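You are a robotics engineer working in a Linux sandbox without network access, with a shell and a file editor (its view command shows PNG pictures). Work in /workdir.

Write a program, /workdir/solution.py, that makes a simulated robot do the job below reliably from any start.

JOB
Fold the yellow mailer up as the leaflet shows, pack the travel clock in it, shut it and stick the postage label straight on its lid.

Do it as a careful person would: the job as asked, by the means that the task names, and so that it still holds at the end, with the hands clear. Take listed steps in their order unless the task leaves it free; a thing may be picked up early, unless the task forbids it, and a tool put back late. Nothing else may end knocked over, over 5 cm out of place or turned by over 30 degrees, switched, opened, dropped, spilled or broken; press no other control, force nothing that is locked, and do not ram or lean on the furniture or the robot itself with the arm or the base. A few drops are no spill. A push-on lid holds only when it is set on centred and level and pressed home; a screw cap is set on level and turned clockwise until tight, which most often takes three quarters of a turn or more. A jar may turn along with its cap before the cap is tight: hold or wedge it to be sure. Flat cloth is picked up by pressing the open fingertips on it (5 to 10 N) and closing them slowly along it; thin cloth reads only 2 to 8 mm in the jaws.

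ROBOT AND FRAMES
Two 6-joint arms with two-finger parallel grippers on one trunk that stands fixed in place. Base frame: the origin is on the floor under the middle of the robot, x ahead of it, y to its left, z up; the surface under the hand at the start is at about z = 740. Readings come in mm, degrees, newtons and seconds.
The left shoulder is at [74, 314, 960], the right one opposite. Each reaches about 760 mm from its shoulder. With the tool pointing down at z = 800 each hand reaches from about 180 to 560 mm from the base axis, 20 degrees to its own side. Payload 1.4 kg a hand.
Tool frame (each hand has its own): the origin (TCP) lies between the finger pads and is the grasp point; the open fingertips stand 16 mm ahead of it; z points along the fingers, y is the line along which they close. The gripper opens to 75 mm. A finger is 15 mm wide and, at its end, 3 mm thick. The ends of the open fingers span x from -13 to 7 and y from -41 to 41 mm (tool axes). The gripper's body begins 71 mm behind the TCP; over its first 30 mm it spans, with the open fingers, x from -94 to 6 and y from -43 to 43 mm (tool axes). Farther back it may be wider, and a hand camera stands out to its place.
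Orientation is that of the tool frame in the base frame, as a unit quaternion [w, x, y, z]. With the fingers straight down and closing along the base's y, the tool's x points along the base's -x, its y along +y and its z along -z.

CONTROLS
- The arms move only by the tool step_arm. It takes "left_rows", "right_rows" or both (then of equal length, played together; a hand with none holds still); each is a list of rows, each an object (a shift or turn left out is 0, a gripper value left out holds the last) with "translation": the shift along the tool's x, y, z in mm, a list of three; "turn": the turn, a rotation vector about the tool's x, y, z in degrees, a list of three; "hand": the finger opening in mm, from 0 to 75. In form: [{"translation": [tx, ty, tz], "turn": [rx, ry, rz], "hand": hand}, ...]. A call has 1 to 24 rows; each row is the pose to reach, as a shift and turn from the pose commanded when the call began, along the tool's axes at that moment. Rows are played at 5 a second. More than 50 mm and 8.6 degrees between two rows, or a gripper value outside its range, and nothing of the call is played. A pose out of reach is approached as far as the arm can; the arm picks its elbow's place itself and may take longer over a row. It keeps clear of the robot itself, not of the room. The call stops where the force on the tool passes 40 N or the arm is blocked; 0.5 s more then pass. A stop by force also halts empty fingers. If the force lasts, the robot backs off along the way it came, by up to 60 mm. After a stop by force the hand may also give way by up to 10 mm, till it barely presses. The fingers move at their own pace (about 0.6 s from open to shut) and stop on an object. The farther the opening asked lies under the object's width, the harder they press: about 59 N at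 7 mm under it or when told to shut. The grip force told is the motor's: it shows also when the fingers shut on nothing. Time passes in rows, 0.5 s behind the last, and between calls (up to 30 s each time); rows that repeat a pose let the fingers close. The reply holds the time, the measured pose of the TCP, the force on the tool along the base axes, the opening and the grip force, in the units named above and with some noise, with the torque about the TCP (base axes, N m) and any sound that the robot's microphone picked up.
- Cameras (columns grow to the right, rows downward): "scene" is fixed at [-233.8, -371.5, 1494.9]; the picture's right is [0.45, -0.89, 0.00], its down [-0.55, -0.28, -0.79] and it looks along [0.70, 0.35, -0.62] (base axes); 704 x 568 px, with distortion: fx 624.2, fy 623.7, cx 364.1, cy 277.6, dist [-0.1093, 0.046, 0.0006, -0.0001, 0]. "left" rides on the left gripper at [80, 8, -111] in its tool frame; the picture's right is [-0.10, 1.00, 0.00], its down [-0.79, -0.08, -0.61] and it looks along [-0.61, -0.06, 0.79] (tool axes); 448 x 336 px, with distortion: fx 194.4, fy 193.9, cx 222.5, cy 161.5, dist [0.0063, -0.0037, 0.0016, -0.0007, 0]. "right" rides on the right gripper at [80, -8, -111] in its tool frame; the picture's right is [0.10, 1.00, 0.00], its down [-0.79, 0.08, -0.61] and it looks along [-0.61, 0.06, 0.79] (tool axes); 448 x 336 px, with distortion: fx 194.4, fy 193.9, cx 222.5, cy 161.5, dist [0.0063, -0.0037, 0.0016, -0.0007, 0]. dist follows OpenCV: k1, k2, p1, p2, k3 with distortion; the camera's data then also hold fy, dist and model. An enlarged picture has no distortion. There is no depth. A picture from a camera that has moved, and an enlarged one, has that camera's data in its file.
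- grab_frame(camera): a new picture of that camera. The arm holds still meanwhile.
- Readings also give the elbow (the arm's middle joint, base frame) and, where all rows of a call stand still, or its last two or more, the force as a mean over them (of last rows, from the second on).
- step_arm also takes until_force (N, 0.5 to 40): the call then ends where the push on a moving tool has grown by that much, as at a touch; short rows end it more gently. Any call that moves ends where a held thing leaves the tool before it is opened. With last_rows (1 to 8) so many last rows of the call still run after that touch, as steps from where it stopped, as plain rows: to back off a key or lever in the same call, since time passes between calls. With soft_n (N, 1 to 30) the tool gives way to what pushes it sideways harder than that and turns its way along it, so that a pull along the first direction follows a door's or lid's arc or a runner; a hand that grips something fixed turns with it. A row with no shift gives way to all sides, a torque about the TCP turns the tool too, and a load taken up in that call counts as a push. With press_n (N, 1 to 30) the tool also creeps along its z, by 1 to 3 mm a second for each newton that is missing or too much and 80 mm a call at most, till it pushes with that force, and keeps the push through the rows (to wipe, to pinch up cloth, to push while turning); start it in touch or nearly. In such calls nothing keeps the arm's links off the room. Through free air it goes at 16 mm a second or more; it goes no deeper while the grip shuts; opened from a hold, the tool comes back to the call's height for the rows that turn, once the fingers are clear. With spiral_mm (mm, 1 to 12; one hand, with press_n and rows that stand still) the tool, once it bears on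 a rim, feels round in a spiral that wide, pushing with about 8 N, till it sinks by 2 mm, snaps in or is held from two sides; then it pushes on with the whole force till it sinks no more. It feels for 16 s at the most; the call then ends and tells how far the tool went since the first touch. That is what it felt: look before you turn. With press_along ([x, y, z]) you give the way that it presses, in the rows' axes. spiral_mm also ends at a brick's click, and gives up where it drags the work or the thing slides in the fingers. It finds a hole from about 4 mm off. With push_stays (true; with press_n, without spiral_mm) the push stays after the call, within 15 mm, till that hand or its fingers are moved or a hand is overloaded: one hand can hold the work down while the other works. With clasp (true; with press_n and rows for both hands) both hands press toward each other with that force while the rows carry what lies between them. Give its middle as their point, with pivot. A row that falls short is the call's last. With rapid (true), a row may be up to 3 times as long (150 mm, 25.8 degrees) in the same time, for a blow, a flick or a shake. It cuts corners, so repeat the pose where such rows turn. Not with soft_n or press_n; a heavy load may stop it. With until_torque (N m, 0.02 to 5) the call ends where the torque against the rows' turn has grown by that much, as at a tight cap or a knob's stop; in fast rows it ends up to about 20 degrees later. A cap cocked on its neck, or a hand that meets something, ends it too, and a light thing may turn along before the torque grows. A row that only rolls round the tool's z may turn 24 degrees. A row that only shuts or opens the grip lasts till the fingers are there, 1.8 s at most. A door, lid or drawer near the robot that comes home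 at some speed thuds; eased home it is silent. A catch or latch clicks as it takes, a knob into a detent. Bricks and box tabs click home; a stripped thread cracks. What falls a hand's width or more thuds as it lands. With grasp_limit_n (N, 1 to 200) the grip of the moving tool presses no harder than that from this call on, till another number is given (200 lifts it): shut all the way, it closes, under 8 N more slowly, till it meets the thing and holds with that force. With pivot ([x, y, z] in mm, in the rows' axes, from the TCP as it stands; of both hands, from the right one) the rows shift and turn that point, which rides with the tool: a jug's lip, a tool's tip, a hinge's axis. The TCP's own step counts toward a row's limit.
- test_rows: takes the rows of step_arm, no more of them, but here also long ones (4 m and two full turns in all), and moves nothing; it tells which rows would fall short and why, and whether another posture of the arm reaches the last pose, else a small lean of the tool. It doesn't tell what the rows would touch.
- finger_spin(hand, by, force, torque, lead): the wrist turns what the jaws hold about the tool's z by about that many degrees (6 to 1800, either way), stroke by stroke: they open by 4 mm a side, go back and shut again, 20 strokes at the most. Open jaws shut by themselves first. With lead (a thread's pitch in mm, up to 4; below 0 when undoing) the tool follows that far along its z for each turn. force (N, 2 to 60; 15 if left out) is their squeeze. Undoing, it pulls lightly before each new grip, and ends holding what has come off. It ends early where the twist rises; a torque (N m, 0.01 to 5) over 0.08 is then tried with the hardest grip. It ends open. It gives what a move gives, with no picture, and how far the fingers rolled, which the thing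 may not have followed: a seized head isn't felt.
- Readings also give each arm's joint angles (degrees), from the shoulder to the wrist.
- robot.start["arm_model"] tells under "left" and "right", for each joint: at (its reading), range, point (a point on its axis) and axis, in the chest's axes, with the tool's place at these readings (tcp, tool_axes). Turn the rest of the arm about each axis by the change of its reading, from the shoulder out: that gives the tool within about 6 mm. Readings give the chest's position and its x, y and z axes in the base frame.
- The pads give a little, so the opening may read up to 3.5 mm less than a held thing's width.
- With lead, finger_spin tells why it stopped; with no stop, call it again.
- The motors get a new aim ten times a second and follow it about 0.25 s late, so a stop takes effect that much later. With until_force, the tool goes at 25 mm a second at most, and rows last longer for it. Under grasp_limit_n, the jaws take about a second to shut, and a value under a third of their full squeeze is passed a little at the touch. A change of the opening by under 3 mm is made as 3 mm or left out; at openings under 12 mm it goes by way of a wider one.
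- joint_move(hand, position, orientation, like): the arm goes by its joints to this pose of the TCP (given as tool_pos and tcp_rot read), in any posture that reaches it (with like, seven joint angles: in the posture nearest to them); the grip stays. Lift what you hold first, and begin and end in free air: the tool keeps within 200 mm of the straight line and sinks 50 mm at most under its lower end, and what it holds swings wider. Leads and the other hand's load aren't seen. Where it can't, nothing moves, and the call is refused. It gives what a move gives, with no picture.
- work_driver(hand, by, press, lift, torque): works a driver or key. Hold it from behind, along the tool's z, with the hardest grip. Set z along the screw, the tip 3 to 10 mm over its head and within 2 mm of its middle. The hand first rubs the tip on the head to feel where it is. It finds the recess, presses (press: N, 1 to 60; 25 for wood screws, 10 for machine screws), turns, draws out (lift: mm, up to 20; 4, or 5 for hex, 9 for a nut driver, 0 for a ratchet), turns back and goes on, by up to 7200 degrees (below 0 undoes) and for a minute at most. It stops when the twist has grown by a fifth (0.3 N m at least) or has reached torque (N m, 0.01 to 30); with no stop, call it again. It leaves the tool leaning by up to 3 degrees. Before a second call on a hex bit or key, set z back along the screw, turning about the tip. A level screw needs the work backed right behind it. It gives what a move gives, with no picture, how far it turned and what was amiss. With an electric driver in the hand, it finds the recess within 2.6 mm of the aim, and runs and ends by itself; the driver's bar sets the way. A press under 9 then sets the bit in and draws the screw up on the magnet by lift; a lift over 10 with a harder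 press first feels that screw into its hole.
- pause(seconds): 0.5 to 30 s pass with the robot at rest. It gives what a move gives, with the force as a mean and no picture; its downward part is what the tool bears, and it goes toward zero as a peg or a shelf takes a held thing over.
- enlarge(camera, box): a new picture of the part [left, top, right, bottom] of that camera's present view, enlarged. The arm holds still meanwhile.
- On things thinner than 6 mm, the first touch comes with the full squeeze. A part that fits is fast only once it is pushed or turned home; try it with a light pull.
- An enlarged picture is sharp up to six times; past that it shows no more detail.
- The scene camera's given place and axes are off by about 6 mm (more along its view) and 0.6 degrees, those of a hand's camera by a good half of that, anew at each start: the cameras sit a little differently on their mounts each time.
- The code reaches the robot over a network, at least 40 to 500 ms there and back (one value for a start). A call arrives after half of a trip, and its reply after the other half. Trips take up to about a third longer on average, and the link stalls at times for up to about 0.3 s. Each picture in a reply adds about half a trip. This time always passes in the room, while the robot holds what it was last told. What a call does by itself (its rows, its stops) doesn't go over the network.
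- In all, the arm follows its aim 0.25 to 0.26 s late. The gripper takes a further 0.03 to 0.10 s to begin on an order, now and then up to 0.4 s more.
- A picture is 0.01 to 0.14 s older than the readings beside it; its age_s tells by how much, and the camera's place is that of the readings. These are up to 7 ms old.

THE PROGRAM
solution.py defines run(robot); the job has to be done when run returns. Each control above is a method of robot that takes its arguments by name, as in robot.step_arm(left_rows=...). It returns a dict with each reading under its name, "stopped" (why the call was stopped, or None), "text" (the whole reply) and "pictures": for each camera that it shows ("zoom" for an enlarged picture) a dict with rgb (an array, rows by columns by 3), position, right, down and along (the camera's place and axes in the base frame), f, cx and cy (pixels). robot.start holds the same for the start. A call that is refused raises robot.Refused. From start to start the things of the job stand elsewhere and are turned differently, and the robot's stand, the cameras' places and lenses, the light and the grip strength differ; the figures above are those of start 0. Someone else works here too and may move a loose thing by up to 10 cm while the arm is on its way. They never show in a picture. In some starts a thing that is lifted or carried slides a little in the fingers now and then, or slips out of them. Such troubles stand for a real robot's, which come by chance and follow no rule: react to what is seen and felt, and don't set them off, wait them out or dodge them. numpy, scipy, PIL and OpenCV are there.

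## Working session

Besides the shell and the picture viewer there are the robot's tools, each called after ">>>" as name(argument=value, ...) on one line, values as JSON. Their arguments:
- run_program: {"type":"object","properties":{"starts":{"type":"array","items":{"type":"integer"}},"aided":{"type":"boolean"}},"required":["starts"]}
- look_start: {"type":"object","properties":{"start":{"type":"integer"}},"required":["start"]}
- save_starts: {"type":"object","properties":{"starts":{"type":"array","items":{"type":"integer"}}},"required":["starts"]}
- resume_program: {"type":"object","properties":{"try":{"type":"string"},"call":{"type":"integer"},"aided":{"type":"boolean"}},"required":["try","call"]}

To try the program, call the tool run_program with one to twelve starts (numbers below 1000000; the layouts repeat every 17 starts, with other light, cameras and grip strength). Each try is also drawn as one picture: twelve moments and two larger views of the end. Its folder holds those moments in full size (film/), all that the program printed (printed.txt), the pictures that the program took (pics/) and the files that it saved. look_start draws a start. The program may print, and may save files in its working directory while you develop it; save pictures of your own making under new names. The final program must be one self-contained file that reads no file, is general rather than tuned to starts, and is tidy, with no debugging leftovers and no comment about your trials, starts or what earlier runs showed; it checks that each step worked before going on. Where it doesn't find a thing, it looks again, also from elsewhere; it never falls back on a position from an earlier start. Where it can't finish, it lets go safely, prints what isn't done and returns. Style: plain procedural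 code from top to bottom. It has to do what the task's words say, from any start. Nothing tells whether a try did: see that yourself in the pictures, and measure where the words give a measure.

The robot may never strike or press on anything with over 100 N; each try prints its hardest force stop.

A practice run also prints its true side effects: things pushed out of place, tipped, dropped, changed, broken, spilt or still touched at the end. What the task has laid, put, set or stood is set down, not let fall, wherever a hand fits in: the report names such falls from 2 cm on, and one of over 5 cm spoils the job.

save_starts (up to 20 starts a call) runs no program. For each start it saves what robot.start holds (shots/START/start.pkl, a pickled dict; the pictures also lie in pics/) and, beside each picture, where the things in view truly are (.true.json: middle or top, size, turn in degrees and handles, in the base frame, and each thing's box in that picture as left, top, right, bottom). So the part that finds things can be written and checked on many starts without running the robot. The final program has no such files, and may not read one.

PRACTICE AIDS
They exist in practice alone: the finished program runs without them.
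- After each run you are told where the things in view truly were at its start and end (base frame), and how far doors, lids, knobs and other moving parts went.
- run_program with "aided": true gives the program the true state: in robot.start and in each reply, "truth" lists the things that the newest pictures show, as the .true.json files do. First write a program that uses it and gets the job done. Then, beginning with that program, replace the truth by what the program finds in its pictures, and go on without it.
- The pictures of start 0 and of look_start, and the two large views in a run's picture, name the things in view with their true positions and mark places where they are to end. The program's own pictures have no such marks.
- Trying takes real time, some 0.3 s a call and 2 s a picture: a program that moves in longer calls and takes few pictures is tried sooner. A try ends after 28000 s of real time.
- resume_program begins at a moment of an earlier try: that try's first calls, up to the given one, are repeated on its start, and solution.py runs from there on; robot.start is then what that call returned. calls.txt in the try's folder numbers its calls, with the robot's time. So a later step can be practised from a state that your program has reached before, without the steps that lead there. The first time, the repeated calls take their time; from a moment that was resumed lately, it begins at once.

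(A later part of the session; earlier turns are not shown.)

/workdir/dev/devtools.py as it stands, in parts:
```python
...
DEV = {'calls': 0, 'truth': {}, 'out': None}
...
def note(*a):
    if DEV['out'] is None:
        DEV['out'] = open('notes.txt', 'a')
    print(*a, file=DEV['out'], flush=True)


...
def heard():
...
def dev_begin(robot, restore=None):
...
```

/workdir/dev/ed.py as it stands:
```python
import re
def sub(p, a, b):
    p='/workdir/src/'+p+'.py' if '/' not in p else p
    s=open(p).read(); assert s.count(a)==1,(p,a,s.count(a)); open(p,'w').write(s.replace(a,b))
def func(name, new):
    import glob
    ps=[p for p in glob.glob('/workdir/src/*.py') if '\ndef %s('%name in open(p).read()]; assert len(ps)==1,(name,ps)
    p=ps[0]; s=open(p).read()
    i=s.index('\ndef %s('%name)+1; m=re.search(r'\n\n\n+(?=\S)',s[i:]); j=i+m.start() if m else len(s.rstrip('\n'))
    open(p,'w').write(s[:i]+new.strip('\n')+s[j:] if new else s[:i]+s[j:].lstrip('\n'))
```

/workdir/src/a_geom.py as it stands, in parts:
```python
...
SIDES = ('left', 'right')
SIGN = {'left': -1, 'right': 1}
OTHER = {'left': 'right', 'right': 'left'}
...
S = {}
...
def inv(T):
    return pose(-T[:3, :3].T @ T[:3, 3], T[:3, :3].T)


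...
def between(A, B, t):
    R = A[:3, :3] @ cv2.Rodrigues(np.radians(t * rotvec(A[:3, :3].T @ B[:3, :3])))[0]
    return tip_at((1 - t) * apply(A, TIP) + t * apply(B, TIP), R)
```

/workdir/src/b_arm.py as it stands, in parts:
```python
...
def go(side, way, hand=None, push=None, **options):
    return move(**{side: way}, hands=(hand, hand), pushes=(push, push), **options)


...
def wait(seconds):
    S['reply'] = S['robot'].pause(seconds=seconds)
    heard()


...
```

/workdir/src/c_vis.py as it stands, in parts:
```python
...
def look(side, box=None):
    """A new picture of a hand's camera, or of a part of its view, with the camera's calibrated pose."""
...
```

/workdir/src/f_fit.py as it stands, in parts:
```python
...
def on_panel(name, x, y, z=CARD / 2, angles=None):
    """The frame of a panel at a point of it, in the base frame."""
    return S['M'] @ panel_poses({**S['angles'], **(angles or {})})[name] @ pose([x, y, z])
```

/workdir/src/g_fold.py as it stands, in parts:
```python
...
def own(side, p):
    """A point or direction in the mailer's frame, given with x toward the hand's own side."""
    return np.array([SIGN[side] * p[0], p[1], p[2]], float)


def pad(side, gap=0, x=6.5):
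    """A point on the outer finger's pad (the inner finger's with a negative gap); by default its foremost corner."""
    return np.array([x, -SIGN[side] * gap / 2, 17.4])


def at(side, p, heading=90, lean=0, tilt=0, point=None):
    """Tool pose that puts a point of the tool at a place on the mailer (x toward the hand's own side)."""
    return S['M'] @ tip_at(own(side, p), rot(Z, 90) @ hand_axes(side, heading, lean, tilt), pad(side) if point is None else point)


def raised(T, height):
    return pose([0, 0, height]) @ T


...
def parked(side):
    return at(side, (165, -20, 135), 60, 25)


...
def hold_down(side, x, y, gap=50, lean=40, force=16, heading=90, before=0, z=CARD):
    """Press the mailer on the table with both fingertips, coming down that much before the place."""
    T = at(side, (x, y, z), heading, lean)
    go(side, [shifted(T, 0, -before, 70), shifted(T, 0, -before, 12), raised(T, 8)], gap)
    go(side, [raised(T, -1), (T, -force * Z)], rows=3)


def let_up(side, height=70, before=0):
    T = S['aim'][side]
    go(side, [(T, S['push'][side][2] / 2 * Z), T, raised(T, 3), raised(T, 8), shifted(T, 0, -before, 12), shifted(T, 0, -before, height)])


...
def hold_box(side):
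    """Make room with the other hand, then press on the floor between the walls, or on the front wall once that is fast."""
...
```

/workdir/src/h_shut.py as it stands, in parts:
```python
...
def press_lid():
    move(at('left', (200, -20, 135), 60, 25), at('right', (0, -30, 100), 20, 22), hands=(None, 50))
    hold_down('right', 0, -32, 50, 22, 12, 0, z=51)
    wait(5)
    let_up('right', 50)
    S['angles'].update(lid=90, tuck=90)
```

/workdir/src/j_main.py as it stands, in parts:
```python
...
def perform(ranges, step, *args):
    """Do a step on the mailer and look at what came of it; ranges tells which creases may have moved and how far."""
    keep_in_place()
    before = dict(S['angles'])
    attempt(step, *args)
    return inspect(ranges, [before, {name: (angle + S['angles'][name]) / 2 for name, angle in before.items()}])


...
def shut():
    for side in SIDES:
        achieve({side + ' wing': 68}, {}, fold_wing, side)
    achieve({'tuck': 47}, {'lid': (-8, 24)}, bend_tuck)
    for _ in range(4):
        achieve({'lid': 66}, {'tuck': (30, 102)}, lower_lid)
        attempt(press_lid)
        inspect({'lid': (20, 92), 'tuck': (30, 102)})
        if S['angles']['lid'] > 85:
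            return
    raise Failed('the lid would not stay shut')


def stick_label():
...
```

>>> resume_program(try="088_start18", call=440, aided=true)

```text
start 18: the program ran to its end; ended at 980 s after 36 calls; force stops 0; side effects: none; picture: runs/092_start18/film.png
truly, at the start (base frame, mm): yellow mailer middle [463.0, -58.0, 741.0], turned -99.0 degrees; travel clock middle [441.0, 301.0, 752.0], turned 20.0 degrees; yellow mailer inside top [467.0, -59.0, 743.0], turned -99.0 degrees; postage label middle [548.0, -281.0, 815.0], turned -116.0 degrees; letter box lock of flat 8 middle [242.0, -610.0, 990.0], turned to 0.0 degrees (shut 0.0, open 90.0); letter box door of flat 8 middle [342.0, -596.0, 1007.0], turned to 0.0 degrees (shut 0.0, open 88.0); letter flap of flat 8 middle [342.0, -596.0, 1040.0], turned to -0.0 degrees (shut 0.0, open 80.0); yellow mailer left front ear middle [407.0, 60.0, 741.0], turned to -0.0 degrees (shut 90.0, open 0.0); yellow mailer front wall middle [388.0, -46.0, 741.0], turned to 0.0 degrees (shut 90.0, open 0.0); yellow mailer left outer wall middle [481.0, 53.0, 741.0], turned to -0.0 degrees (shut 90.0, open 0.0); yellow mailer left wall top middle [485.0, 80.0, 741.0], turned to -0.0 degrees (shut 90.0, open 0.0); yellow mailer left inner wall middle [490.0, 106.0, 741.0], turned to 0.0 degrees (shut 90.0, open 0.0); yellow mailer left back ear middle [553.0, 35.0, 741.0], turned to 0.0 degrees (shut 90.0, open 0.0); yellow mailer right front ear middle [372.0, -152.0, 741.0], turned to -0.0 degrees (shut 90.0, open 0.0); yellow mailer back wall middle [537.0, -71.0, 741.0], turned to -0.0 degrees (shut 90.0, open 0.0); yellow mailer right outer wall middle [444.0, -169.0, 741.0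], turned to -0.0 degrees (shut 90.0, open 0.0)
truly, at the end (base frame, mm): postage label middle [548.0, -281.0, 815.0], turned -116.0 degrees; yellow mailer left wall top middle [381.0, 139.0, 789.0], turned to 95.0 degrees (shut 90.0, open 0.0); yellow mailer left lid wing middle [381.0, 132.0, 771.0], turned to 87.1 degrees (shut 90.0, open 0.0); yellow mailer left inner wall middle [381.0, 136.0, 766.0], turned to 85.5 degrees (shut 90.0, open 0.0); yellow mailer left outer wall middle [381.0, 143.0, 766.0], turned to 89.5 degrees (shut 90.0, open 0.0); yellow mailer lid middle [384.0, 54.0, 788.0], turned to 90.5 degrees (shut 90.0, open 0.0); yellow mailer back wall middle [434.0, 55.0, 766.0], turned to 91.2 degrees (shut 90.0, open 0.0); yellow mailer tuck flap middle [334.0, 53.0, 766.0], turned to 89.0 degrees (shut 90.0, open 0.0); yellow mailer front wall middle [331.0, 53.0, 765.0], turned to 89.3 degrees (shut 90.0, open 0.0); yellow mailer right wall top middle [385.0, -31.0, 790.0], turned to 88.9 degrees (shut 90.0, open 0.0); yellow mailer right lid wing middle [385.0, -23.0, 771.0], turned to 88.6 degrees (shut 90.0, open 0.0); yellow mailer right inner wall middle [385.0, -27.0, 766.0], turned to 90.3 degrees (shut 90.0, open 0.0); yellow mailer right outer wall middle [385.0, -34.0, 766.0], turned to 89.4 degrees (shut 90.0, open 0.0); label feeder middle [585.0, -299.0, 777.0], turned -116.0 degrees
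truly, parts that move: letter box lock of flat 8 turns from 0 (shut) to 90 (open) degrees: 0 at the start, 0 to 0 on the way, 0 at the end; letter box door of flat 8 turns from 0 (shut) to 88 (open) degrees: 0 at the start, 0 to 0 on the way, 0 at the end; letter flap of flat 8 turns from 0 (shut) to 80 (open) degrees: -0 at the start, -0 to -0 on the way, -0 at the end; yellow mailer left front ear turns from 90 (shut) to 0 (open) degrees: -0 at the start, -0 to -0 on the way, -0 at the end; yellow mailer front wall turns from 90 (shut) to 0 (open) degrees: 0 at the start, 0 to 89.3 on the way, 89.3 at the end; yellow mailer left outer wall turns from 90 (shut) to 0 (open) degrees: -0 at the start, -0 to 89.6 on the way, 89.5 at the end; yellow mailer left wall top turns from 90 (shut) to 0 (open) degrees: -0 at the start, -0 to 95.1 on the way, 95 at the end; yellow mailer left inner wall turns from 90 (shut) to 0 (open) degrees: 0 at the start, 0 to 97.5 on the way, 85.5 at the end
```

```bash
cd /workdir && grep -v "^#" runs/092_start18/notes.txt | cut -c1-170
```

```text
start {'L': 91.2, 'T': 88.3, 'lt': 81.6, 'li': 97.5, 'lw': 88.7}
waited {'L': 91.2, 'T': 88.3, 'lt': 81.6, 'li': 97.5, 'lw': 88.7}
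8 {'L': 91.2, 'T': 88.3, 'lt': 81.6, 'li': 97.5, 'lw': 88.6}
12 {'L': 91.0, 'T': 88.5, 'lt': 82.4, 'li': 96.6, 'lw': 88.6}
16 {'L': 90.8, 'T': 88.7, 'lt': 93.5, 'li': 85.6, 'lw': 88.6}
20 {'L': 90.7, 'T': 88.8, 'lt': 93.6, 'li': 85.6, 'lw': 88.6}
25 {'L': 90.5, 'T': 89.0, 'lt': 95.0, 'li': 85.5, 'lw': 87.1}
```

```bash
cd /workdir && python3 - <<'E'
import sys; sys.path.insert(0,'dev')
from ed import *
sub('h_shut',"""    S['angles'].update(lid=90, tuck=90)
""",'''    S['angles'].update(lid=90, tuck=90)


def press_rolls():
    """Press the tops of the rolled side walls level, which sets their inner walls right down on the floor."""
    for side in SIDES:
        go(OTHER[side], parked(OTHER[side]))
        hold_down(side, 85, 0, 24, 4, 19, z=52)
        wait(2)
        let_up(side)
''')
sub('j_main',"""        if S['angles']['lid'] > 85:
            return
""","""        if S['angles']['lid'] > 85:
            perform({'lid': (20, 92)}, press_rolls)
        if S['angles']['lid'] > 85:
            return
""")
E
cat dev/t.py | head -50; ./dry t | grep -E "slab|hands|short|table|Error|seconds|press_rolls" | cut -c1-200; ./mk f
```

```text
def run(robot):
    dev_begin(robot,('027_start8','placed'))
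    S.update(angles=dict.fromkeys(NAMES[1:], 0),clicks=0,edge=270,locked=set(),M=flat(330,50,-90),place=flat(365,50,-90)); DEV['quiet']=-2.5
    raise_walls(); close_sides(); pack(); shut(); stick_label()
    pickle.dump(DEV['rec'],open('/tmp/rec.pkl','wb'))
close_sides:117 turn_ears_in:97 perform:37 attempt:28 fold_ears:279 twist_wing:199 !l:lw=-4 !lshort=-2
seconds 692.8
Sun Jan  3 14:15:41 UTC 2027
```

>>> run_program(starts=[38,25,43,30,33,44], aided=true)

```text
start 38: the program ran to its end; ended at 1106 s after 502 calls; force stops 0; side effects: none; picture: runs/093_start38/film.png
truly, at the start (base frame, mm): yellow mailer middle [437.0, 10.0, 741.0], turned -120.0 degrees; travel clock middle [442.0, 261.0, 752.0], turned 127.0 degrees; yellow mailer inside top [440.0, 8.0, 743.0], turned -120.0 degrees; postage label middle [559.0, -329.0, 815.0], turned -101.0 degrees; yellow mailer right inner wall middle [354.0, -134.0, 741.0], turned to 0.0 degrees (shut 90.0, open 0.0); yellow mailer right wall top middle [367.0, -111.0, 741.0], turned to 0.0 degrees (shut 90.0, open 0.0); yellow mailer right outer wall middle [381.0, -87.0, 741.0], turned to -0.0 degrees (shut 90.0, open 0.0); yellow mailer right front ear middle [319.0, -46.0, 741.0], turned to -0.0 degrees (shut 90.0, open 0.0); yellow mailer front wall middle [372.0, 48.0, 741.0], turned to 0.0 degrees (shut 90.0, open 0.0); yellow mailer left front ear middle [426.0, 140.0, 741.0], turned to -0.0 degrees (shut 90.0, open 0.0); yellow mailer right back ear middle [448.0, -119.0, 741.0], turned to 0.0 degrees (shut 90.0, open 0.0); yellow mailer left outer wall middle [493.0, 108.0, 741.0], turned to -0.0 degrees (shut 90.0, open 0.0); yellow mailer left wall top middle [506.0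, 132.0, 741.0], turned to -0.0 degrees (shut 90.0, open 0.0); yellow mailer right lid wing middle [521.0, -146.0, 741.0], turned to 0.0 degrees (shut 90.0, open 0.0); yellow mailer left inner wall middle [519.0, 155.0, 741.0], turned to 0.0 degrees (shut 90.0, open 0.0); yellow mailer back wall middle [502.0, -27.0, 741.0], turned to -0.0 degrees (shut 90.0, open 0.0)
truly, at the end (base frame, mm): yellow mailer middle [384.0, 46.0, 741.0], turned -90.0 degrees; yellow mailer inside top [388.0, 46.0, 743.0], turned -90.0 degrees; postage label middle [384.0, 23.0, 789.0], turned -90.0 degrees; yellow mailer right wall top middle [385.0, -40.0, 789.0], turned to 94.8 degrees (shut 90.0, open 0.0); yellow mailer left wall top middle [384.0, 131.0, 790.0], turned to 89.9 degrees (shut 90.0, open 0.0); yellow mailer right outer wall middle [385.0, -43.0, 766.0], turned to 89.4 degrees (shut 90.0, open 0.0); yellow mailer right lid wing middle [385.0, -32.0, 770.0], turned to 88.6 degrees (shut 90.0, open 0.0); yellow mailer right inner wall middle [385.0, -36.0, 766.0], turned to 84.3 degrees (shut 90.0, open 0.0); yellow mailer left outer wall middle [384.0, 134.0, 766.0], turned to 89.4 degrees (shut 90.0, open 0.0); yellow mailer left lid wing middle [384.0, 123.0, 770.0], turned to 88.6 degrees (shut 90.0, open 0.0); yellow mailer left inner wall middle [384.0, 127.0, 766.0], turned to 89.2 degrees (shut 90.0, open 0.0); yellow mailer right back ear middle [414.0, -39.0, 764.0], turned to 89.4 degrees (shut 90.0, open 0.0); yellow mailer lid middle [385.0, 46.0, 787.0], turned to 91.5 degrees (shut 90.0, open 0.0); yellow mailer front wall middle [333.0, 45.0, 765.0], turned to 89.3 degrees (shut 90.0, open 0.0); yellow mailer tuck flap middle [336.0, 45.0, 764.0],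 turned to 88.0 degrees (shut 90.0, open 0.0); yellow mailer back wall middle [435.0, 46.0, 766.0], turned to 91.2 degrees (shut 90.0, open 0.0)
truly, parts that move: yellow mailer right inner wall turns from 90 (shut) to 0 (open) degrees: 0 at the start, 0 to 108.9 on the way, 84.3 at the end; yellow mailer right wall top turns from 90 (shut) to 0 (open) degrees: 0 at the start, 0 to 98.4 on the way, 94.8 at the end; yellow mailer right outer wall turns from 90 (shut) to 0 (open) degrees: -0 at the start, -0 to 90.6 on the way, 89.4 at the end; yellow mailer right front ear turns from 90 (shut) to 0 (open) degrees: -0 at the start, -1.5 to 140.8 on the way, 89.4 at the end; yellow mailer front wall turns from 90 (shut) to 0 (open) degrees: 0 at the start, 0 to 135 on the way, 89.3 at the end; yellow mailer left front ear turns from 90 (shut) to 0 (open) degrees: -0 at the start, -1.5 to 141.8 on the way, 89.4 at the end; yellow mailer right back ear turns from 90 (shut) to 0 (open) degrees: 0 at the start, -6.8 to 140.6 on the way, 89.4 at the end; yellow mailer left outer wall turns from 90 (shut) to 0 (open) degrees: -0 at the start, -0 to 92.4 on the way, 89.4 at the end
The mailer is folded, packed, shut and labelled.

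start 25: the program ran to its end; ended at 1028 s after 495 calls; force stops 0; side effects: none; picture: runs/093_start25/film.png
truly, at the start (base frame, mm): yellow mailer middle [394.0, 2.0, 741.0], turned -104.0 degrees; travel clock middle [454.0, 381.0, 752.0], turned -168.0 degrees; yellow mailer inside top [398.0, 1.0, 743.0], turned -104.0 degrees; postage label middle [493.0, -245.0, 815.0], turned -107.0 degrees; yellow mailer right front ear middle [296.0, -84.0, 741.0], turned to -0.0 degrees (shut 90.0, open 0.0); yellow mailer right outer wall middle [367.0, -107.0, 741.0], turned to -0.0 degrees (shut 90.0, open 0.0); yellow mailer right wall top middle [360.0, -134.0, 741.0], turned to 0.0 degrees (shut 90.0, open 0.0); yellow mailer right inner wall middle [353.0, -159.0, 741.0], turned to 0.0 degrees (shut 90.0, open 0.0); yellow mailer front wall middle [321.0, 20.0, 741.0], turned to 0.0 degrees (shut 90.0, open 0.0); yellow mailer right back ear middle [440.0, -120.0, 741.0], turned to 0.0 degrees (shut 90.0, open 0.0); yellow mailer left front ear middle [348.0, 124.0, 741.0], turned to -0.0 degrees (shut 90.0, open 0.0); yellow mailer back wall middle [467.0, -17.0, 741.0], turned to -0.0 degrees (shut 90.0, open 0.0); yellow mailer left outer wall middle [422.0, 111.0, 741.0], turned to -0.0 degrees (shut 90.0, open 0.0); yellow mailer left wall top middle [428.0, 138.0, 741.0], turned to -0.0 degrees (shut 90.0, open 0.0); yellow mailer right lid wing middle [517.0, -126.0, 741.0], turned to 0.0 degrees (shut 90.0, open 0.0); yellow mailer left inner wall middle [435.0, 163.0, 741.0], turned to 0.0 degrees (shut 90.0, open 0.0)
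truly, at the end (base frame, mm): yellow mailer middle [387.0, 54.0, 741.0], turned -89.0 degrees; yellow mailer inside top [391.0, 54.0, 743.0], turned -89.0 degrees; postage label middle [390.0, 31.0, 789.0], turned -90.0 degrees; yellow mailer left wall top middle [386.0, 139.0, 789.0], turned to 93.5 degrees (shut 90.0, open 0.0); letter box door of flat 8 middle [292.0, -496.0, 1007.0], turned to 0.0 degrees (shut 0.0, open 88.0); yellow mailer right wall top middle [388.0, -32.0, 789.0], turned to 94.7 degrees (shut 90.0, open 0.0); letter flap of flat 8 middle [292.0, -496.0, 1040.0], turned to -0.0 degrees (shut 0.0, open 80.0); yellow mailer left outer wall middle [385.0, 142.0, 766.0], turned to 89.4 degrees (shut 90.0, open 0.0); yellow mailer left lid wing middle [386.0, 131.0, 770.0], turned to 88.6 degrees (shut 90.0, open 0.0); yellow mailer left inner wall middle [386.0, 135.0, 766.0], turned to 85.6 degrees (shut 90.0, open 0.0); yellow mailer right outer wall middle [388.0, -35.0, 766.0], turned to 89.4 degrees (shut 90.0, open 0.0); yellow mailer right lid wing middle [388.0, -24.0, 770.0], turned to 88.6 degrees (shut 90.0, open 0.0); yellow mailer right inner wall middle [388.0, -28.0, 766.0], turned to 84.4 degrees (shut 90.0, open 0.0); yellow mailer right back ear middle [417.0, -31.0, 764.0], turned to 89.4 degrees (shut 90.0, open 0.0); label feeder middle [532.0, -257.0, 777.0], turned -107.0 degrees; letter box lock of flat 8 middle [192.0, -510.0, 990.0], turned to 0.0 degrees (shut 0.0, open 90.0)
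truly, parts that move: yellow mailer right front ear turns from 90 (shut) to 0 (open) degrees: -0 at the start, -1.9 to 142 on the way, 89.4 at the end; yellow mailer right outer wall turns from 90 (shut) to 0 (open) degrees: -0 at the start, -0.1 to 90.6 on the way, 89.4 at the end; yellow mailer right wall top turns from 90 (shut) to 0 (open) degrees: 0 at the start, 0 to 95 on the way, 94.7 at the end; yellow mailer right inner wall turns from 90 (shut) to 0 (open) degrees: 0 at the start, 0 to 109.9 on the way, 84.4 at the end; yellow mailer front wall turns from 90 (shut) to 0 (open) degrees: 0 at the start, 0 to 135.3 on the way, 89.4 at the end; yellow mailer right back ear turns from 90 (shut) to 0 (open) degrees: 0 at the start, -6.9 to 136 on the way, 89.4 at the end; yellow mailer left front ear turns from 90 (shut) to 0 (open) degrees: -0 at the start, -1.9 to 145.6 on the way, 89.4 at the end; yellow mailer back wall turns from 90 (shut) to 0 (open) degrees: -0 at the start, -0 to 91.6 on the way, 91.1 at the end
The mailer is folded, packed, shut and labelled.

start 43: the program ran to its end; ended at 1199 s after 565 calls; force stops 3, the hardest at 46 N; side effects: none; picture: runs/093_start43/film.png
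truly, at the start (base frame, mm): yellow mailer middle [428.0, -49.0, 741.0], turned -89.0 degrees; travel clock middle [496.0, 345.0, 752.0], turned 95.0 degrees; yellow mailer inside top [432.0, -49.0, 743.0], turned -89.0 degrees; postage label middle [583.0, -326.0, 815.0], turned -109.0 degrees; letter box lock of flat 8 middle [292.0, -610.0, 990.0], turned to 0.0 degrees (shut 0.0, open 90.0); letter box door of flat 8 middle [392.0, -596.0, 1007.0], turned to 0.0 degrees (shut 0.0, open 88.0); letter flap of flat 8 middle [392.0, -596.0, 1040.0], turned to -0.0 degrees (shut 0.0, open 80.0); yellow mailer left front ear middle [351.0, 56.0, 741.0], turned to -0.0 degrees (shut 90.0, open 0.0); yellow mailer left inner wall middle [424.0, 117.0, 741.0], turned to 0.0 degrees (shut 90.0, open 0.0); yellow mailer left wall top middle [425.0, 91.0, 741.0], turned to -0.0 degrees (shut 90.0, open 0.0); yellow mailer left outer wall middle [425.0, 64.0, 741.0], turned to -0.0 degrees (shut 90.0, open 0.0); yellow mailer front wall middle [353.0, -51.0, 741.0], turned to 0.0 degrees (shut 90.0, open 0.0); yellow mailer left back ear middle [499.0, 60.0, 741.0], turned to 0.0 degrees (shut 90.0, open 0.0); yellow mailer back wall middle [503.0, -47.0, 741.0], turned to -0.0 degrees (shut 90.0, open 0.0); letter box lock of flat 7 middle [562.0, -610.0, 990.0], turned to 0.0 degrees (shut 0.0, open 90.0); yellow mailer left lid wing middle [576.0, 49.0, 741.0], turned to 0.0 degrees (shut 90.0, open 0.0)
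truly, at the end (base frame, mm): yellow mailer middle [390.0, 53.0, 741.0], turned -92.0 degrees; yellow mailer inside top [394.0, 53.0, 743.0], turned -92.0 degrees; postage label middle [387.0, 34.0, 789.0], turned -92.0 degrees; yellow mailer left wall top middle [393.0, 138.0, 789.0], turned to 93.5 degrees (shut 90.0, open 0.0); yellow mailer left outer wall middle [393.0, 142.0, 766.0], turned to 89.4 degrees (shut 90.0, open 0.0); yellow mailer right wall top middle [386.0, -32.0, 789.0], turned to 94.7 degrees (shut 90.0, open 0.0); yellow mailer left lid wing middle [393.0, 131.0, 770.0], turned to 88.6 degrees (shut 90.0, open 0.0); yellow mailer left inner wall middle [393.0, 135.0, 766.0], turned to 85.6 degrees (shut 90.0, open 0.0); yellow mailer right outer wall middle [386.0, -35.0, 766.0], turned to 89.4 degrees (shut 90.0, open 0.0); yellow mailer right lid wing middle [387.0, -24.0, 770.0], turned to 88.6 degrees (shut 90.0, open 0.0); yellow mailer right inner wall middle [387.0, -28.0, 766.0], turned to 84.4 degrees (shut 90.0, open 0.0); yellow mailer right back ear middle [415.0, -33.0, 764.0], turned to 89.4 degrees (shut 90.0, open 0.0); yellow mailer lid middle [390.0, 53.0, 787.0], turned to 91.4 degrees (shut 90.0, open 0.0); yellow mailer front wall middle [338.0, 55.0, 765.0], turned to 89.3 degrees (shut 90.0, open 0.0); yellow mailer tuck flap middle [341.0, 55.0, 764.0], turned to 88.0 degrees (shut 90.0, open 0.0); yellow mailer back wall middle [441.0, 51.0, 766.0], turned to 91.2 degrees (shut 90.0, open 0.0)
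truly, parts that move: letter box lock of flat 8 turns from 0 (shut) to 90 (open) degrees: 0 at the start, 0 to 0 on the way, 0 at the end; letter box door of flat 8 turns from 0 (shut) to 88 (open) degrees: 0 at the start, 0 to 0 on the way, 0 at the end; letter flap of flat 8 turns from 0 (shut) to 80 (open) degrees: -0 at the start, -0 to -0 on the way, -0 at the end; yellow mailer left front ear turns from 90 (shut) to 0 (open) degrees: -0 at the start, -4.1 to 144.5 on the way, 89.4 at the end; yellow mailer left inner wall turns from 90 (shut) to 0 (open) degrees: 0 at the start, 0 to 124.6 on the way, 85.6 at the end; yellow mailer left wall top turns from 90 (shut) to 0 (open) degrees: -0 at the start, -0.1 to 95 on the way, 93.5 at the end; yellow mailer left outer wall turns from 90 (shut) to 0 (open) degrees: -0 at the start, -0 to 98.4 on the way, 89.4 at the end; yellow mailer front wall turns from 90 (shut) to 0 (open) degrees: 0 at the start, 0 to 135.1 on the way, 89.3 at the end
The mailer is folded, packed, shut and labelled.

start 30: the program ran to its end; ended at 1094 s after 531 calls; force stops 0; side effects: none; picture: runs/093_start30/film.png
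truly, at the start (base frame, mm): yellow mailer middle [302.0, 71.0, 741.0], turned -58.0 degrees; travel clock middle [356.0, 421.0, 752.0], turned -19.0 degrees; yellow mailer inside top [305.0, 73.0, 743.0], turned -58.0 degrees; postage label middle [390.0, -255.0, 815.0], turned -78.0 degrees; yellow mailer right front ear middle [295.0, -59.0, 741.0], turned to -0.0 degrees (shut 90.0, open 0.0); yellow mailer front wall middle [238.0, 31.0, 741.0], turned to 0.0 degrees (shut 90.0, open 0.0); yellow mailer right outer wall middle [361.0, -25.0, 741.0], turned to -0.0 degrees (shut 90.0, open 0.0); yellow mailer right wall top middle [376.0, -48.0, 741.0], turned to 0.0 degrees (shut 90.0, open 0.0); yellow mailer right inner wall middle [390.0, -71.0, 741.0], turned to 0.0 degrees (shut 90.0, open 0.0); yellow mailer right back ear middle [421.0, 19.0, 741.0], turned to 0.0 degrees (shut 90.0, open 0.0); yellow mailer back wall middle [366.0, 111.0, 741.0], turned to -0.0 degrees (shut 90.0, open 0.0); yellow mailer left front ear middle [183.0, 123.0, 741.0], turned to -0.0 degrees (shut 90.0, open 0.0); label feeder middle [430.0, -246.0, 777.0], turned -78.0 degrees; yellow mailer left outer wall middle [243.0, 167.0, 741.0], turned to -0.0 degrees (shut 90.0, open 0.0); yellow mailer right lid wing middle [480.0, 70.0, 741.0], turned to 0.0 degrees (shut 90.0, open 0.0); yellow mailer left wall top middle [228.0, 190.0, 741.0], turned to -0.0 degrees (shut 90.0, open 0.0)
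truly, at the end (base frame, mm): yellow mailer middle [384.0, 63.0, 741.0], turned -90.0 degrees; yellow mailer inside top [388.0, 63.0, 743.0], turned -90.0 degrees; postage label middle [388.0, 43.0, 790.0], turned -90.0 degrees; label feeder middle [430.0, -246.0, 777.0], turned -78.0 degrees; yellow mailer left wall top middle [383.0, 148.0, 789.0], turned to 93.5 degrees (shut 90.0, open 0.0); yellow mailer right wall top middle [384.0, -22.0, 789.0], turned to 94.8 degrees (shut 90.0, open 0.0); yellow mailer left outer wall middle [383.0, 152.0, 766.0], turned to 89.4 degrees (shut 90.0, open 0.0); letter box door of flat 8 middle [242.0, -496.0, 1007.0], turned to 0.0 degrees (shut 0.0, open 88.0); yellow mailer left lid wing middle [384.0, 141.0, 770.0], turned to 88.6 degrees (shut 90.0, open 0.0); yellow mailer left inner wall middle [383.0, 144.0, 766.0], turned to 85.6 degrees (shut 90.0, open 0.0); letter flap of flat 8 middle [242.0, -496.0, 1040.0], turned to -0.0 degrees (shut 0.0, open 80.0); yellow mailer right outer wall middle [384.0, -25.0, 766.0], turned to 89.4 degrees (shut 90.0, open 0.0); yellow mailer right lid wing middle [384.0, -14.0, 770.0], turned to 88.6 degrees (shut 90.0, open 0.0); yellow mailer right inner wall middle [384.0, -18.0, 766.0], turned to 84.3 degrees (shut 90.0, open 0.0); yellow mailer right back ear middle [413.0, -22.0, 764.0], turned to 89.4 degrees (shut 90.0, open 0.0); letter box lock of flat 7 middle [412.0, -510.0, 990.0], turned to 0.0 degrees (shut 0.0, open 90.0)
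truly, parts that move: yellow mailer right front ear turns from 90 (shut) to 0 (open) degrees: -0 at the start, -1.6 to 139.1 on the way, 89.4 at the end; yellow mailer front wall turns from 90 (shut) to 0 (open) degrees: 0 at the start, 0 to 135.1 on the way, 89.3 at the end; yellow mailer right outer wall turns from 90 (shut) to 0 (open) degrees: -0 at the start, -0 to 90.7 on the way, 89.4 at the end; yellow mailer right wall top turns from 90 (shut) to 0 (open) degrees: 0 at the start, 0 to 98.9 on the way, 94.8 at the end; yellow mailer right inner wall turns from 90 (shut) to 0 (open) degrees: 0 at the start, 0 to 98 on the way, 84.3 at the end; yellow mailer right back ear turns from 90 (shut) to 0 (open) degrees: 0 at the start, -6.8 to 133.1 on the way, 89.4 at the end; yellow mailer back wall turns from 90 (shut) to 0 (open) degrees: -0 at the start, -0 to 91.6 on the way, 91.2 at the end; yellow mailer left front ear turns from 90 (shut) to 0 (open) degrees: -0 at the start, -1.6 to 142.4 on the way, 89.4 at the end
The mailer is folded, packed, shut and labelled.

start 33: the program ran to its end; ended at 996 s after 483 calls; force stops 0; side effects: none; picture: runs/093_start33/film.png
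truly, at the start (base frame, mm): yellow mailer middle [342.0, 1.0, 741.0], turned -77.0 degrees; travel clock middle [382.0, 288.0, 752.0], turned -53.0 degrees; yellow mailer inside top [346.0, 2.0, 743.0], turned -77.0 degrees; postage label middle [431.0, -357.0, 815.0], turned -65.0 degrees; yellow mailer right inner wall middle [380.0, -161.0, 741.0], turned to 0.0 degrees (shut 90.0, open 0.0); yellow mailer left inner wall middle [304.0, 163.0, 741.0], turned to 0.0 degrees (shut 90.0, open 0.0); yellow mailer right wall top middle [374.0, -135.0, 741.0], turned to 0.0 degrees (shut 90.0, open 0.0); yellow mailer left back ear middle [390.0, 123.0, 741.0], turned to 0.0 degrees (shut 90.0, open 0.0); yellow mailer left wall top middle [310.0, 137.0, 741.0], turned to -0.0 degrees (shut 90.0, open 0.0); yellow mailer left outer wall middle [316.0, 111.0, 741.0], turned to -0.0 degrees (shut 90.0, open 0.0); yellow mailer right outer wall middle [368.0, -108.0, 741.0], turned to -0.0 degrees (shut 90.0, open 0.0); yellow mailer right front ear middle [295.0, -120.0, 741.0], turned to -0.0 degrees (shut 90.0, open 0.0); yellow mailer left lid wing middle [467.0, 128.0, 741.0], turned to 0.0 degrees (shut 90.0, open 0.0); yellow mailer right back ear middle [439.0, -86.0, 741.0], turned to 0.0 degrees (shut 90.0, open 0.0); yellow mailer left front ear middle [245.0, 88.0, 741.0], turned to -0.0 degrees (shut 90.0, open 0.0); label feeder middle [469.0, -340.0, 777.0], turned -65.0 degrees
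truly, at the end (base frame, mm): yellow mailer middle [389.0, 37.0, 741.0], turned -88.0 degrees; yellow mailer inside top [393.0, 37.0, 743.0], turned -88.0 degrees; postage label middle [391.0, 13.0, 789.0], turned -89.0 degrees; yellow mailer right wall top middle [392.0, -49.0, 789.0], turned to 94.8 degrees (shut 90.0, open 0.0); yellow mailer left wall top middle [387.0, 122.0, 789.0], turned to 93.5 degrees (shut 90.0, open 0.0); yellow mailer right outer wall middle [392.0, -52.0, 766.0], turned to 89.4 degrees (shut 90.0, open 0.0); label feeder middle [469.0, -340.0, 777.0], turned -65.0 degrees; yellow mailer right lid wing middle [392.0, -41.0, 770.0], turned to 88.6 degrees (shut 90.0, open 0.0); yellow mailer right inner wall middle [392.0, -45.0, 766.0], turned to 84.3 degrees (shut 90.0, open 0.0); yellow mailer left outer wall middle [386.0, 125.0, 766.0], turned to 89.4 degrees (shut 90.0, open 0.0); yellow mailer right back ear middle [421.0, -48.0, 764.0], turned to 89.4 degrees (shut 90.0, open 0.0); yellow mailer left lid wing middle [387.0, 114.0, 770.0], turned to 88.6 degrees (shut 90.0, open 0.0); yellow mailer left inner wall middle [387.0, 118.0, 766.0], turned to 85.6 degrees (shut 90.0, open 0.0); yellow mailer lid middle [390.0, 37.0, 787.0], turned to 91.5 degrees (shut 90.0, open 0.0); yellow mailer front wall middle [338.0, 35.0, 765.0], turned to 89.3 degrees (shut 90.0, open 0.0); yellow mailer tuck flap middle [341.0, 35.0, 764.0], turned to 88.0 degrees (shut 90.0, open 0.0)
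truly, parts that move: yellow mailer right inner wall turns from 90 (shut) to 0 (open) degrees: 0 at the start, 0 to 108.6 on the way, 84.3 at the end; yellow mailer left inner wall turns from 90 (shut) to 0 (open) degrees: 0 at the start, 0 to 122.6 on the way, 85.6 at the end; yellow mailer right wall top turns from 90 (shut) to 0 (open) degrees: 0 at the start, 0 to 98.9 on the way, 94.8 at the end; yellow mailer left back ear turns from 90 (shut) to 0 (open) degrees: 0 at the start, -6.8 to 133 on the way, 89.4 at the end; yellow mailer left wall top turns from 90 (shut) to 0 (open) degrees: -0 at the start, -0.1 to 95 on the way, 93.5 at the end; yellow mailer left outer wall turns from 90 (shut) to 0 (open) degrees: -0 at the start, -0 to 92.7 on the way, 89.4 at the end; yellow mailer right outer wall turns from 90 (shut) to 0 (open) degrees: -0 at the start, -0 to 90.6 on the way, 89.4 at the end; yellow mailer right front ear turns from 90 (shut) to 0 (open) degrees: -0 at the start, -1.8 to 141.7 on the way, 89.4 at the end
The mailer is folded, packed, shut and labelled.

start 44: the program ran to its end; ended at 1099 s after 553 calls; force stops 0; side effects: none; picture: runs/093_start44/film.png
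truly, at the start (base frame, mm): yellow mailer middle [270.0, 215.0, 741.0], turned -96.0 degrees; travel clock middle [319.0, 456.0, 752.0], turned 26.0 degrees; yellow mailer inside top [274.0, 215.0, 743.0], turned -96.0 degrees; postage label middle [411.0, -120.0, 815.0], turned -87.0 degrees; letter box lock of flat 7 middle [362.0, -460.0, 990.0], turned to 0.0 degrees (shut 0.0, open 90.0); letter box door of flat 8 middle [192.0, -446.0, 1007.0], turned to 0.0 degrees (shut 0.0, open 88.0); letter box door of flat 7 middle [462.0, -446.0, 1007.0], turned to 0.0 degrees (shut 0.0, open 88.0); letter flap of flat 7 middle [462.0, -446.0, 1040.0], turned to -0.0 degrees (shut 0.0, open 80.0); yellow mailer left inner wall middle [288.0, 381.0, 741.0], turned to 0.0 degrees (shut 90.0, open 0.0); yellow mailer left wall top middle [285.0, 354.0, 741.0], turned to -0.0 degrees (shut 90.0, open 0.0); yellow mailer left outer wall middle [282.0, 327.0, 741.0], turned to -0.0 degrees (shut 90.0, open 0.0); yellow mailer left back ear middle [355.0, 314.0, 741.0], turned to 0.0 degrees (shut 90.0, open 0.0); yellow mailer left front ear middle [208.0, 329.0, 741.0], turned to -0.0 degrees (shut 90.0, open 0.0); yellow mailer left lid wing middle [430.0, 293.0, 741.0], turned to 0.0 degrees (shut 90.0, open 0.0); yellow mailer back wall middle [345.0, 207.0, 741.0], turned to -0.0 degrees (shut 90.0, open 0.0); yellow mailer front wall middle [195.0, 223.0, 741.0], turned to 0.0 degrees (shut 90.0, open 0.0)
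truly, at the end (base frame, mm): yellow mailer middle [380.0, 79.0, 741.0], turned -90.0 degrees; yellow mailer inside top [384.0, 79.0, 743.0], turned -90.0 degrees; postage label middle [382.0, 61.0, 790.0], turned -91.0 degrees; letter box door of flat 8 middle [192.0, -446.0, 1007.0], turned to 0.0 degrees (shut 0.0, open 88.0); yellow mailer left wall top middle [381.0, 165.0, 789.0], turned to 93.5 degrees (shut 90.0, open 0.0); letter flap of flat 8 middle [192.0, -446.0, 1040.0], turned to -0.0 degrees (shut 0.0, open 80.0); yellow mailer left outer wall middle [381.0, 168.0, 766.0], turned to 89.4 degrees (shut 90.0, open 0.0); letter box door of flat 7 middle [462.0, -446.0, 1007.0], turned to 0.0 degrees (shut 0.0, open 88.0); label feeder middle [452.0, -119.0, 777.0], turned -87.0 degrees; yellow mailer left lid wing middle [381.0, 157.0, 770.0], turned to 88.6 degrees (shut 90.0, open 0.0); yellow mailer left inner wall middle [381.0, 161.0, 766.0], turned to 85.6 degrees (shut 90.0, open 0.0); letter flap of flat 7 middle [462.0, -446.0, 1040.0], turned to -0.0 degrees (shut 0.0, open 80.0); letter box door of flat 6 middle [192.0, -446.0, 1132.0], turned to 0.0 degrees (shut 0.0, open 88.0); yellow mailer right wall top middle [380.0, -6.0, 789.0], turned to 90.8 degrees (shut 90.0, open 0.0); letter box door of flat 5 middle [462.0, -446.0, 1132.0], turned to 0.0 degrees (shut 0.0, open 88.0); yellow mailer right outer wall middle [380.0, -9.0, 766.0], turned to 89.4 degrees (shut 90.0, open 0.0)
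truly, parts that move: letter box lock of flat 7 turns from 0 (shut) to 90 (open) degrees: 0 at the start, 0 to 0 on the way, 0 at the end; letter box door of flat 8 turns from 0 (shut) to 88 (open) degrees: 0 at the start, 0 to 0 on the way, 0 at the end; letter box door of flat 7 turns from 0 (shut) to 88 (open) degrees: 0 at the start, 0 to 0 on the way, 0 at the end; letter flap of flat 7 turns from 0 (shut) to 80 (open) degrees: -0 at the start, -0 to -0 on the way, -0 at the end; yellow mailer left inner wall turns from 90 (shut) to 0 (open) degrees: 0 at the start, 0 to 121.6 on the way, 85.6 at the end; yellow mailer left wall top turns from 90 (shut) to 0 (open) degrees: -0 at the start, -0.1 to 95 on the way, 93.5 at the end; yellow mailer left outer wall turns from 90 (shut) to 0 (open) degrees: -0 at the start, -0 to 93.6 on the way, 89.4 at the end; yellow mailer left back ear turns from 90 (shut) to 0 (open) degrees: 0 at the start, -5.8 to 129.6 on the way, 89.4 at the end
The mailer is folded, packed, shut and labelled.
```

```bash
cd /workdir; ./dig 93 18 6 | cut -c1-330
```

```text
093_start25 cal29 [221 41 148 365 50] drag46 cal103 wing113 brk135 back147 front161 SLIDE169 earL195 earR215 raiseL229 rollL239 seatL269 seatL274 SLIDE284 raiseR299 rollR310 seatR320 pack333 pack354 fwL368 fwR382 tuck406 lid433 press441 take470 lay484

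093_start30 cal31 [0 76 156 365 76] drag48 cal105 wing115 brk154 back166 front180 SLIDE188 earL214 earL234 earR254 raiseL268 rollL278 seatL308 seatL313 SLIDE323 raiseR338 rollR349 seatR359 pack382 SLIDE390 fwL404 fwR418 tuck442 lid469 press477 take506 lay520
  inspect #122 L(-87 150 19) e(-2 -2 8) f(0 0 0) o2.2 R(67 -99 90) e(0 0 0) f(1 0 1) o74.8 M 370 80 744 y-90 t1 | the left forearm leant on something, up to 17 N stops so far: 1 stopped in row 6 (left hand): the arm was blocked; the commanded pose is now the m
  ear #203 L(-68 -33 23) e(-3 -21 -9) f(2 1 0) o32.1 | F=92 lfe=21 stops so far: 1
093_start33 cal29 [0 -30 35 365 35] drag43 cal100 wing110 brk132 back144 front158 SLIDE166 earL192 earR212 raiseL226 rollL236 seatL266 seatL271 SLIDE281 raiseR296 rollR307 seatR317 pack340 fwL354 fwR368 tuck392 lid419 press427 take458 lay472

093_start38 cal30 [287 -36 36 365 36] drag58 cal115 wing125 brk147 back159 front173 SLIDE181 earL207 earR227 raiseL241 rollL251 seatL281 seatL286 SLIDE296 raiseR311 rollR322 seatR332 pack355 fwL369 fwR383 tuck407 lid434 press442 take477 lay491

093_start43 cal29 [308 -31 155 365 50] drag52 cal109 wing119 brk141 back153 front167 SLIDE175 earL255 earR275 raiseL289 rollL299 seatL329 seatL345 seatL350 SLIDE360 raiseR375 rollR386 seatR396 pack419 fwL432 fwR446 tuck470 lid497 press505 take540 lay554
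  inspect #189 L(-146 -43 37) e(-19 7 15) f(-1 -2 3) o52.1 R(45 -14 3) e(0 -2 0) f(0 0 0) o24.4 M 400 46 742 y-91 t0 | F=64 stopped in row 13 (left hand):  at 42 N 
  inspect #207 L(-145 -44 37) e(-18 6 15) f(-1 -2 3) o52.1 R(45 -11 3) e(0 1 0) f(0 0 0) o24.1 M 399 45 742 y-92 t0 | F=61 stopped in row 13 (left hand):  at 46 N 
  inspect #225 L(-146 -44 37) e(-19 6 15) f(-1 -2 3) o52.1 R(46 -13 3) e(1 -1 0) f(0 0 0) o23.7 M 399 44 742 y-92 t0 | F=61 stopped in row 13 (left hand):  at 45 N 
093_start44 cal29 [0 189 185 365 189] MVCLK61 drag69 cal126 wing136 brk158 back170 back182 front196 SLIDE204 earL230 earR250 raiseL264 rollL274 seatL304 seatL309 SLIDE319 raiseR334 rollR345 seatR355 seatR361 SLIDE371 pack382 pack404 fwL418 fwR432 tuck456 lid483 press491 take528 lay542
  pack #396 L(-222 -21 18) e(-66 6 -3) f(0 -1 3) o49.4 | !lclock=0
```

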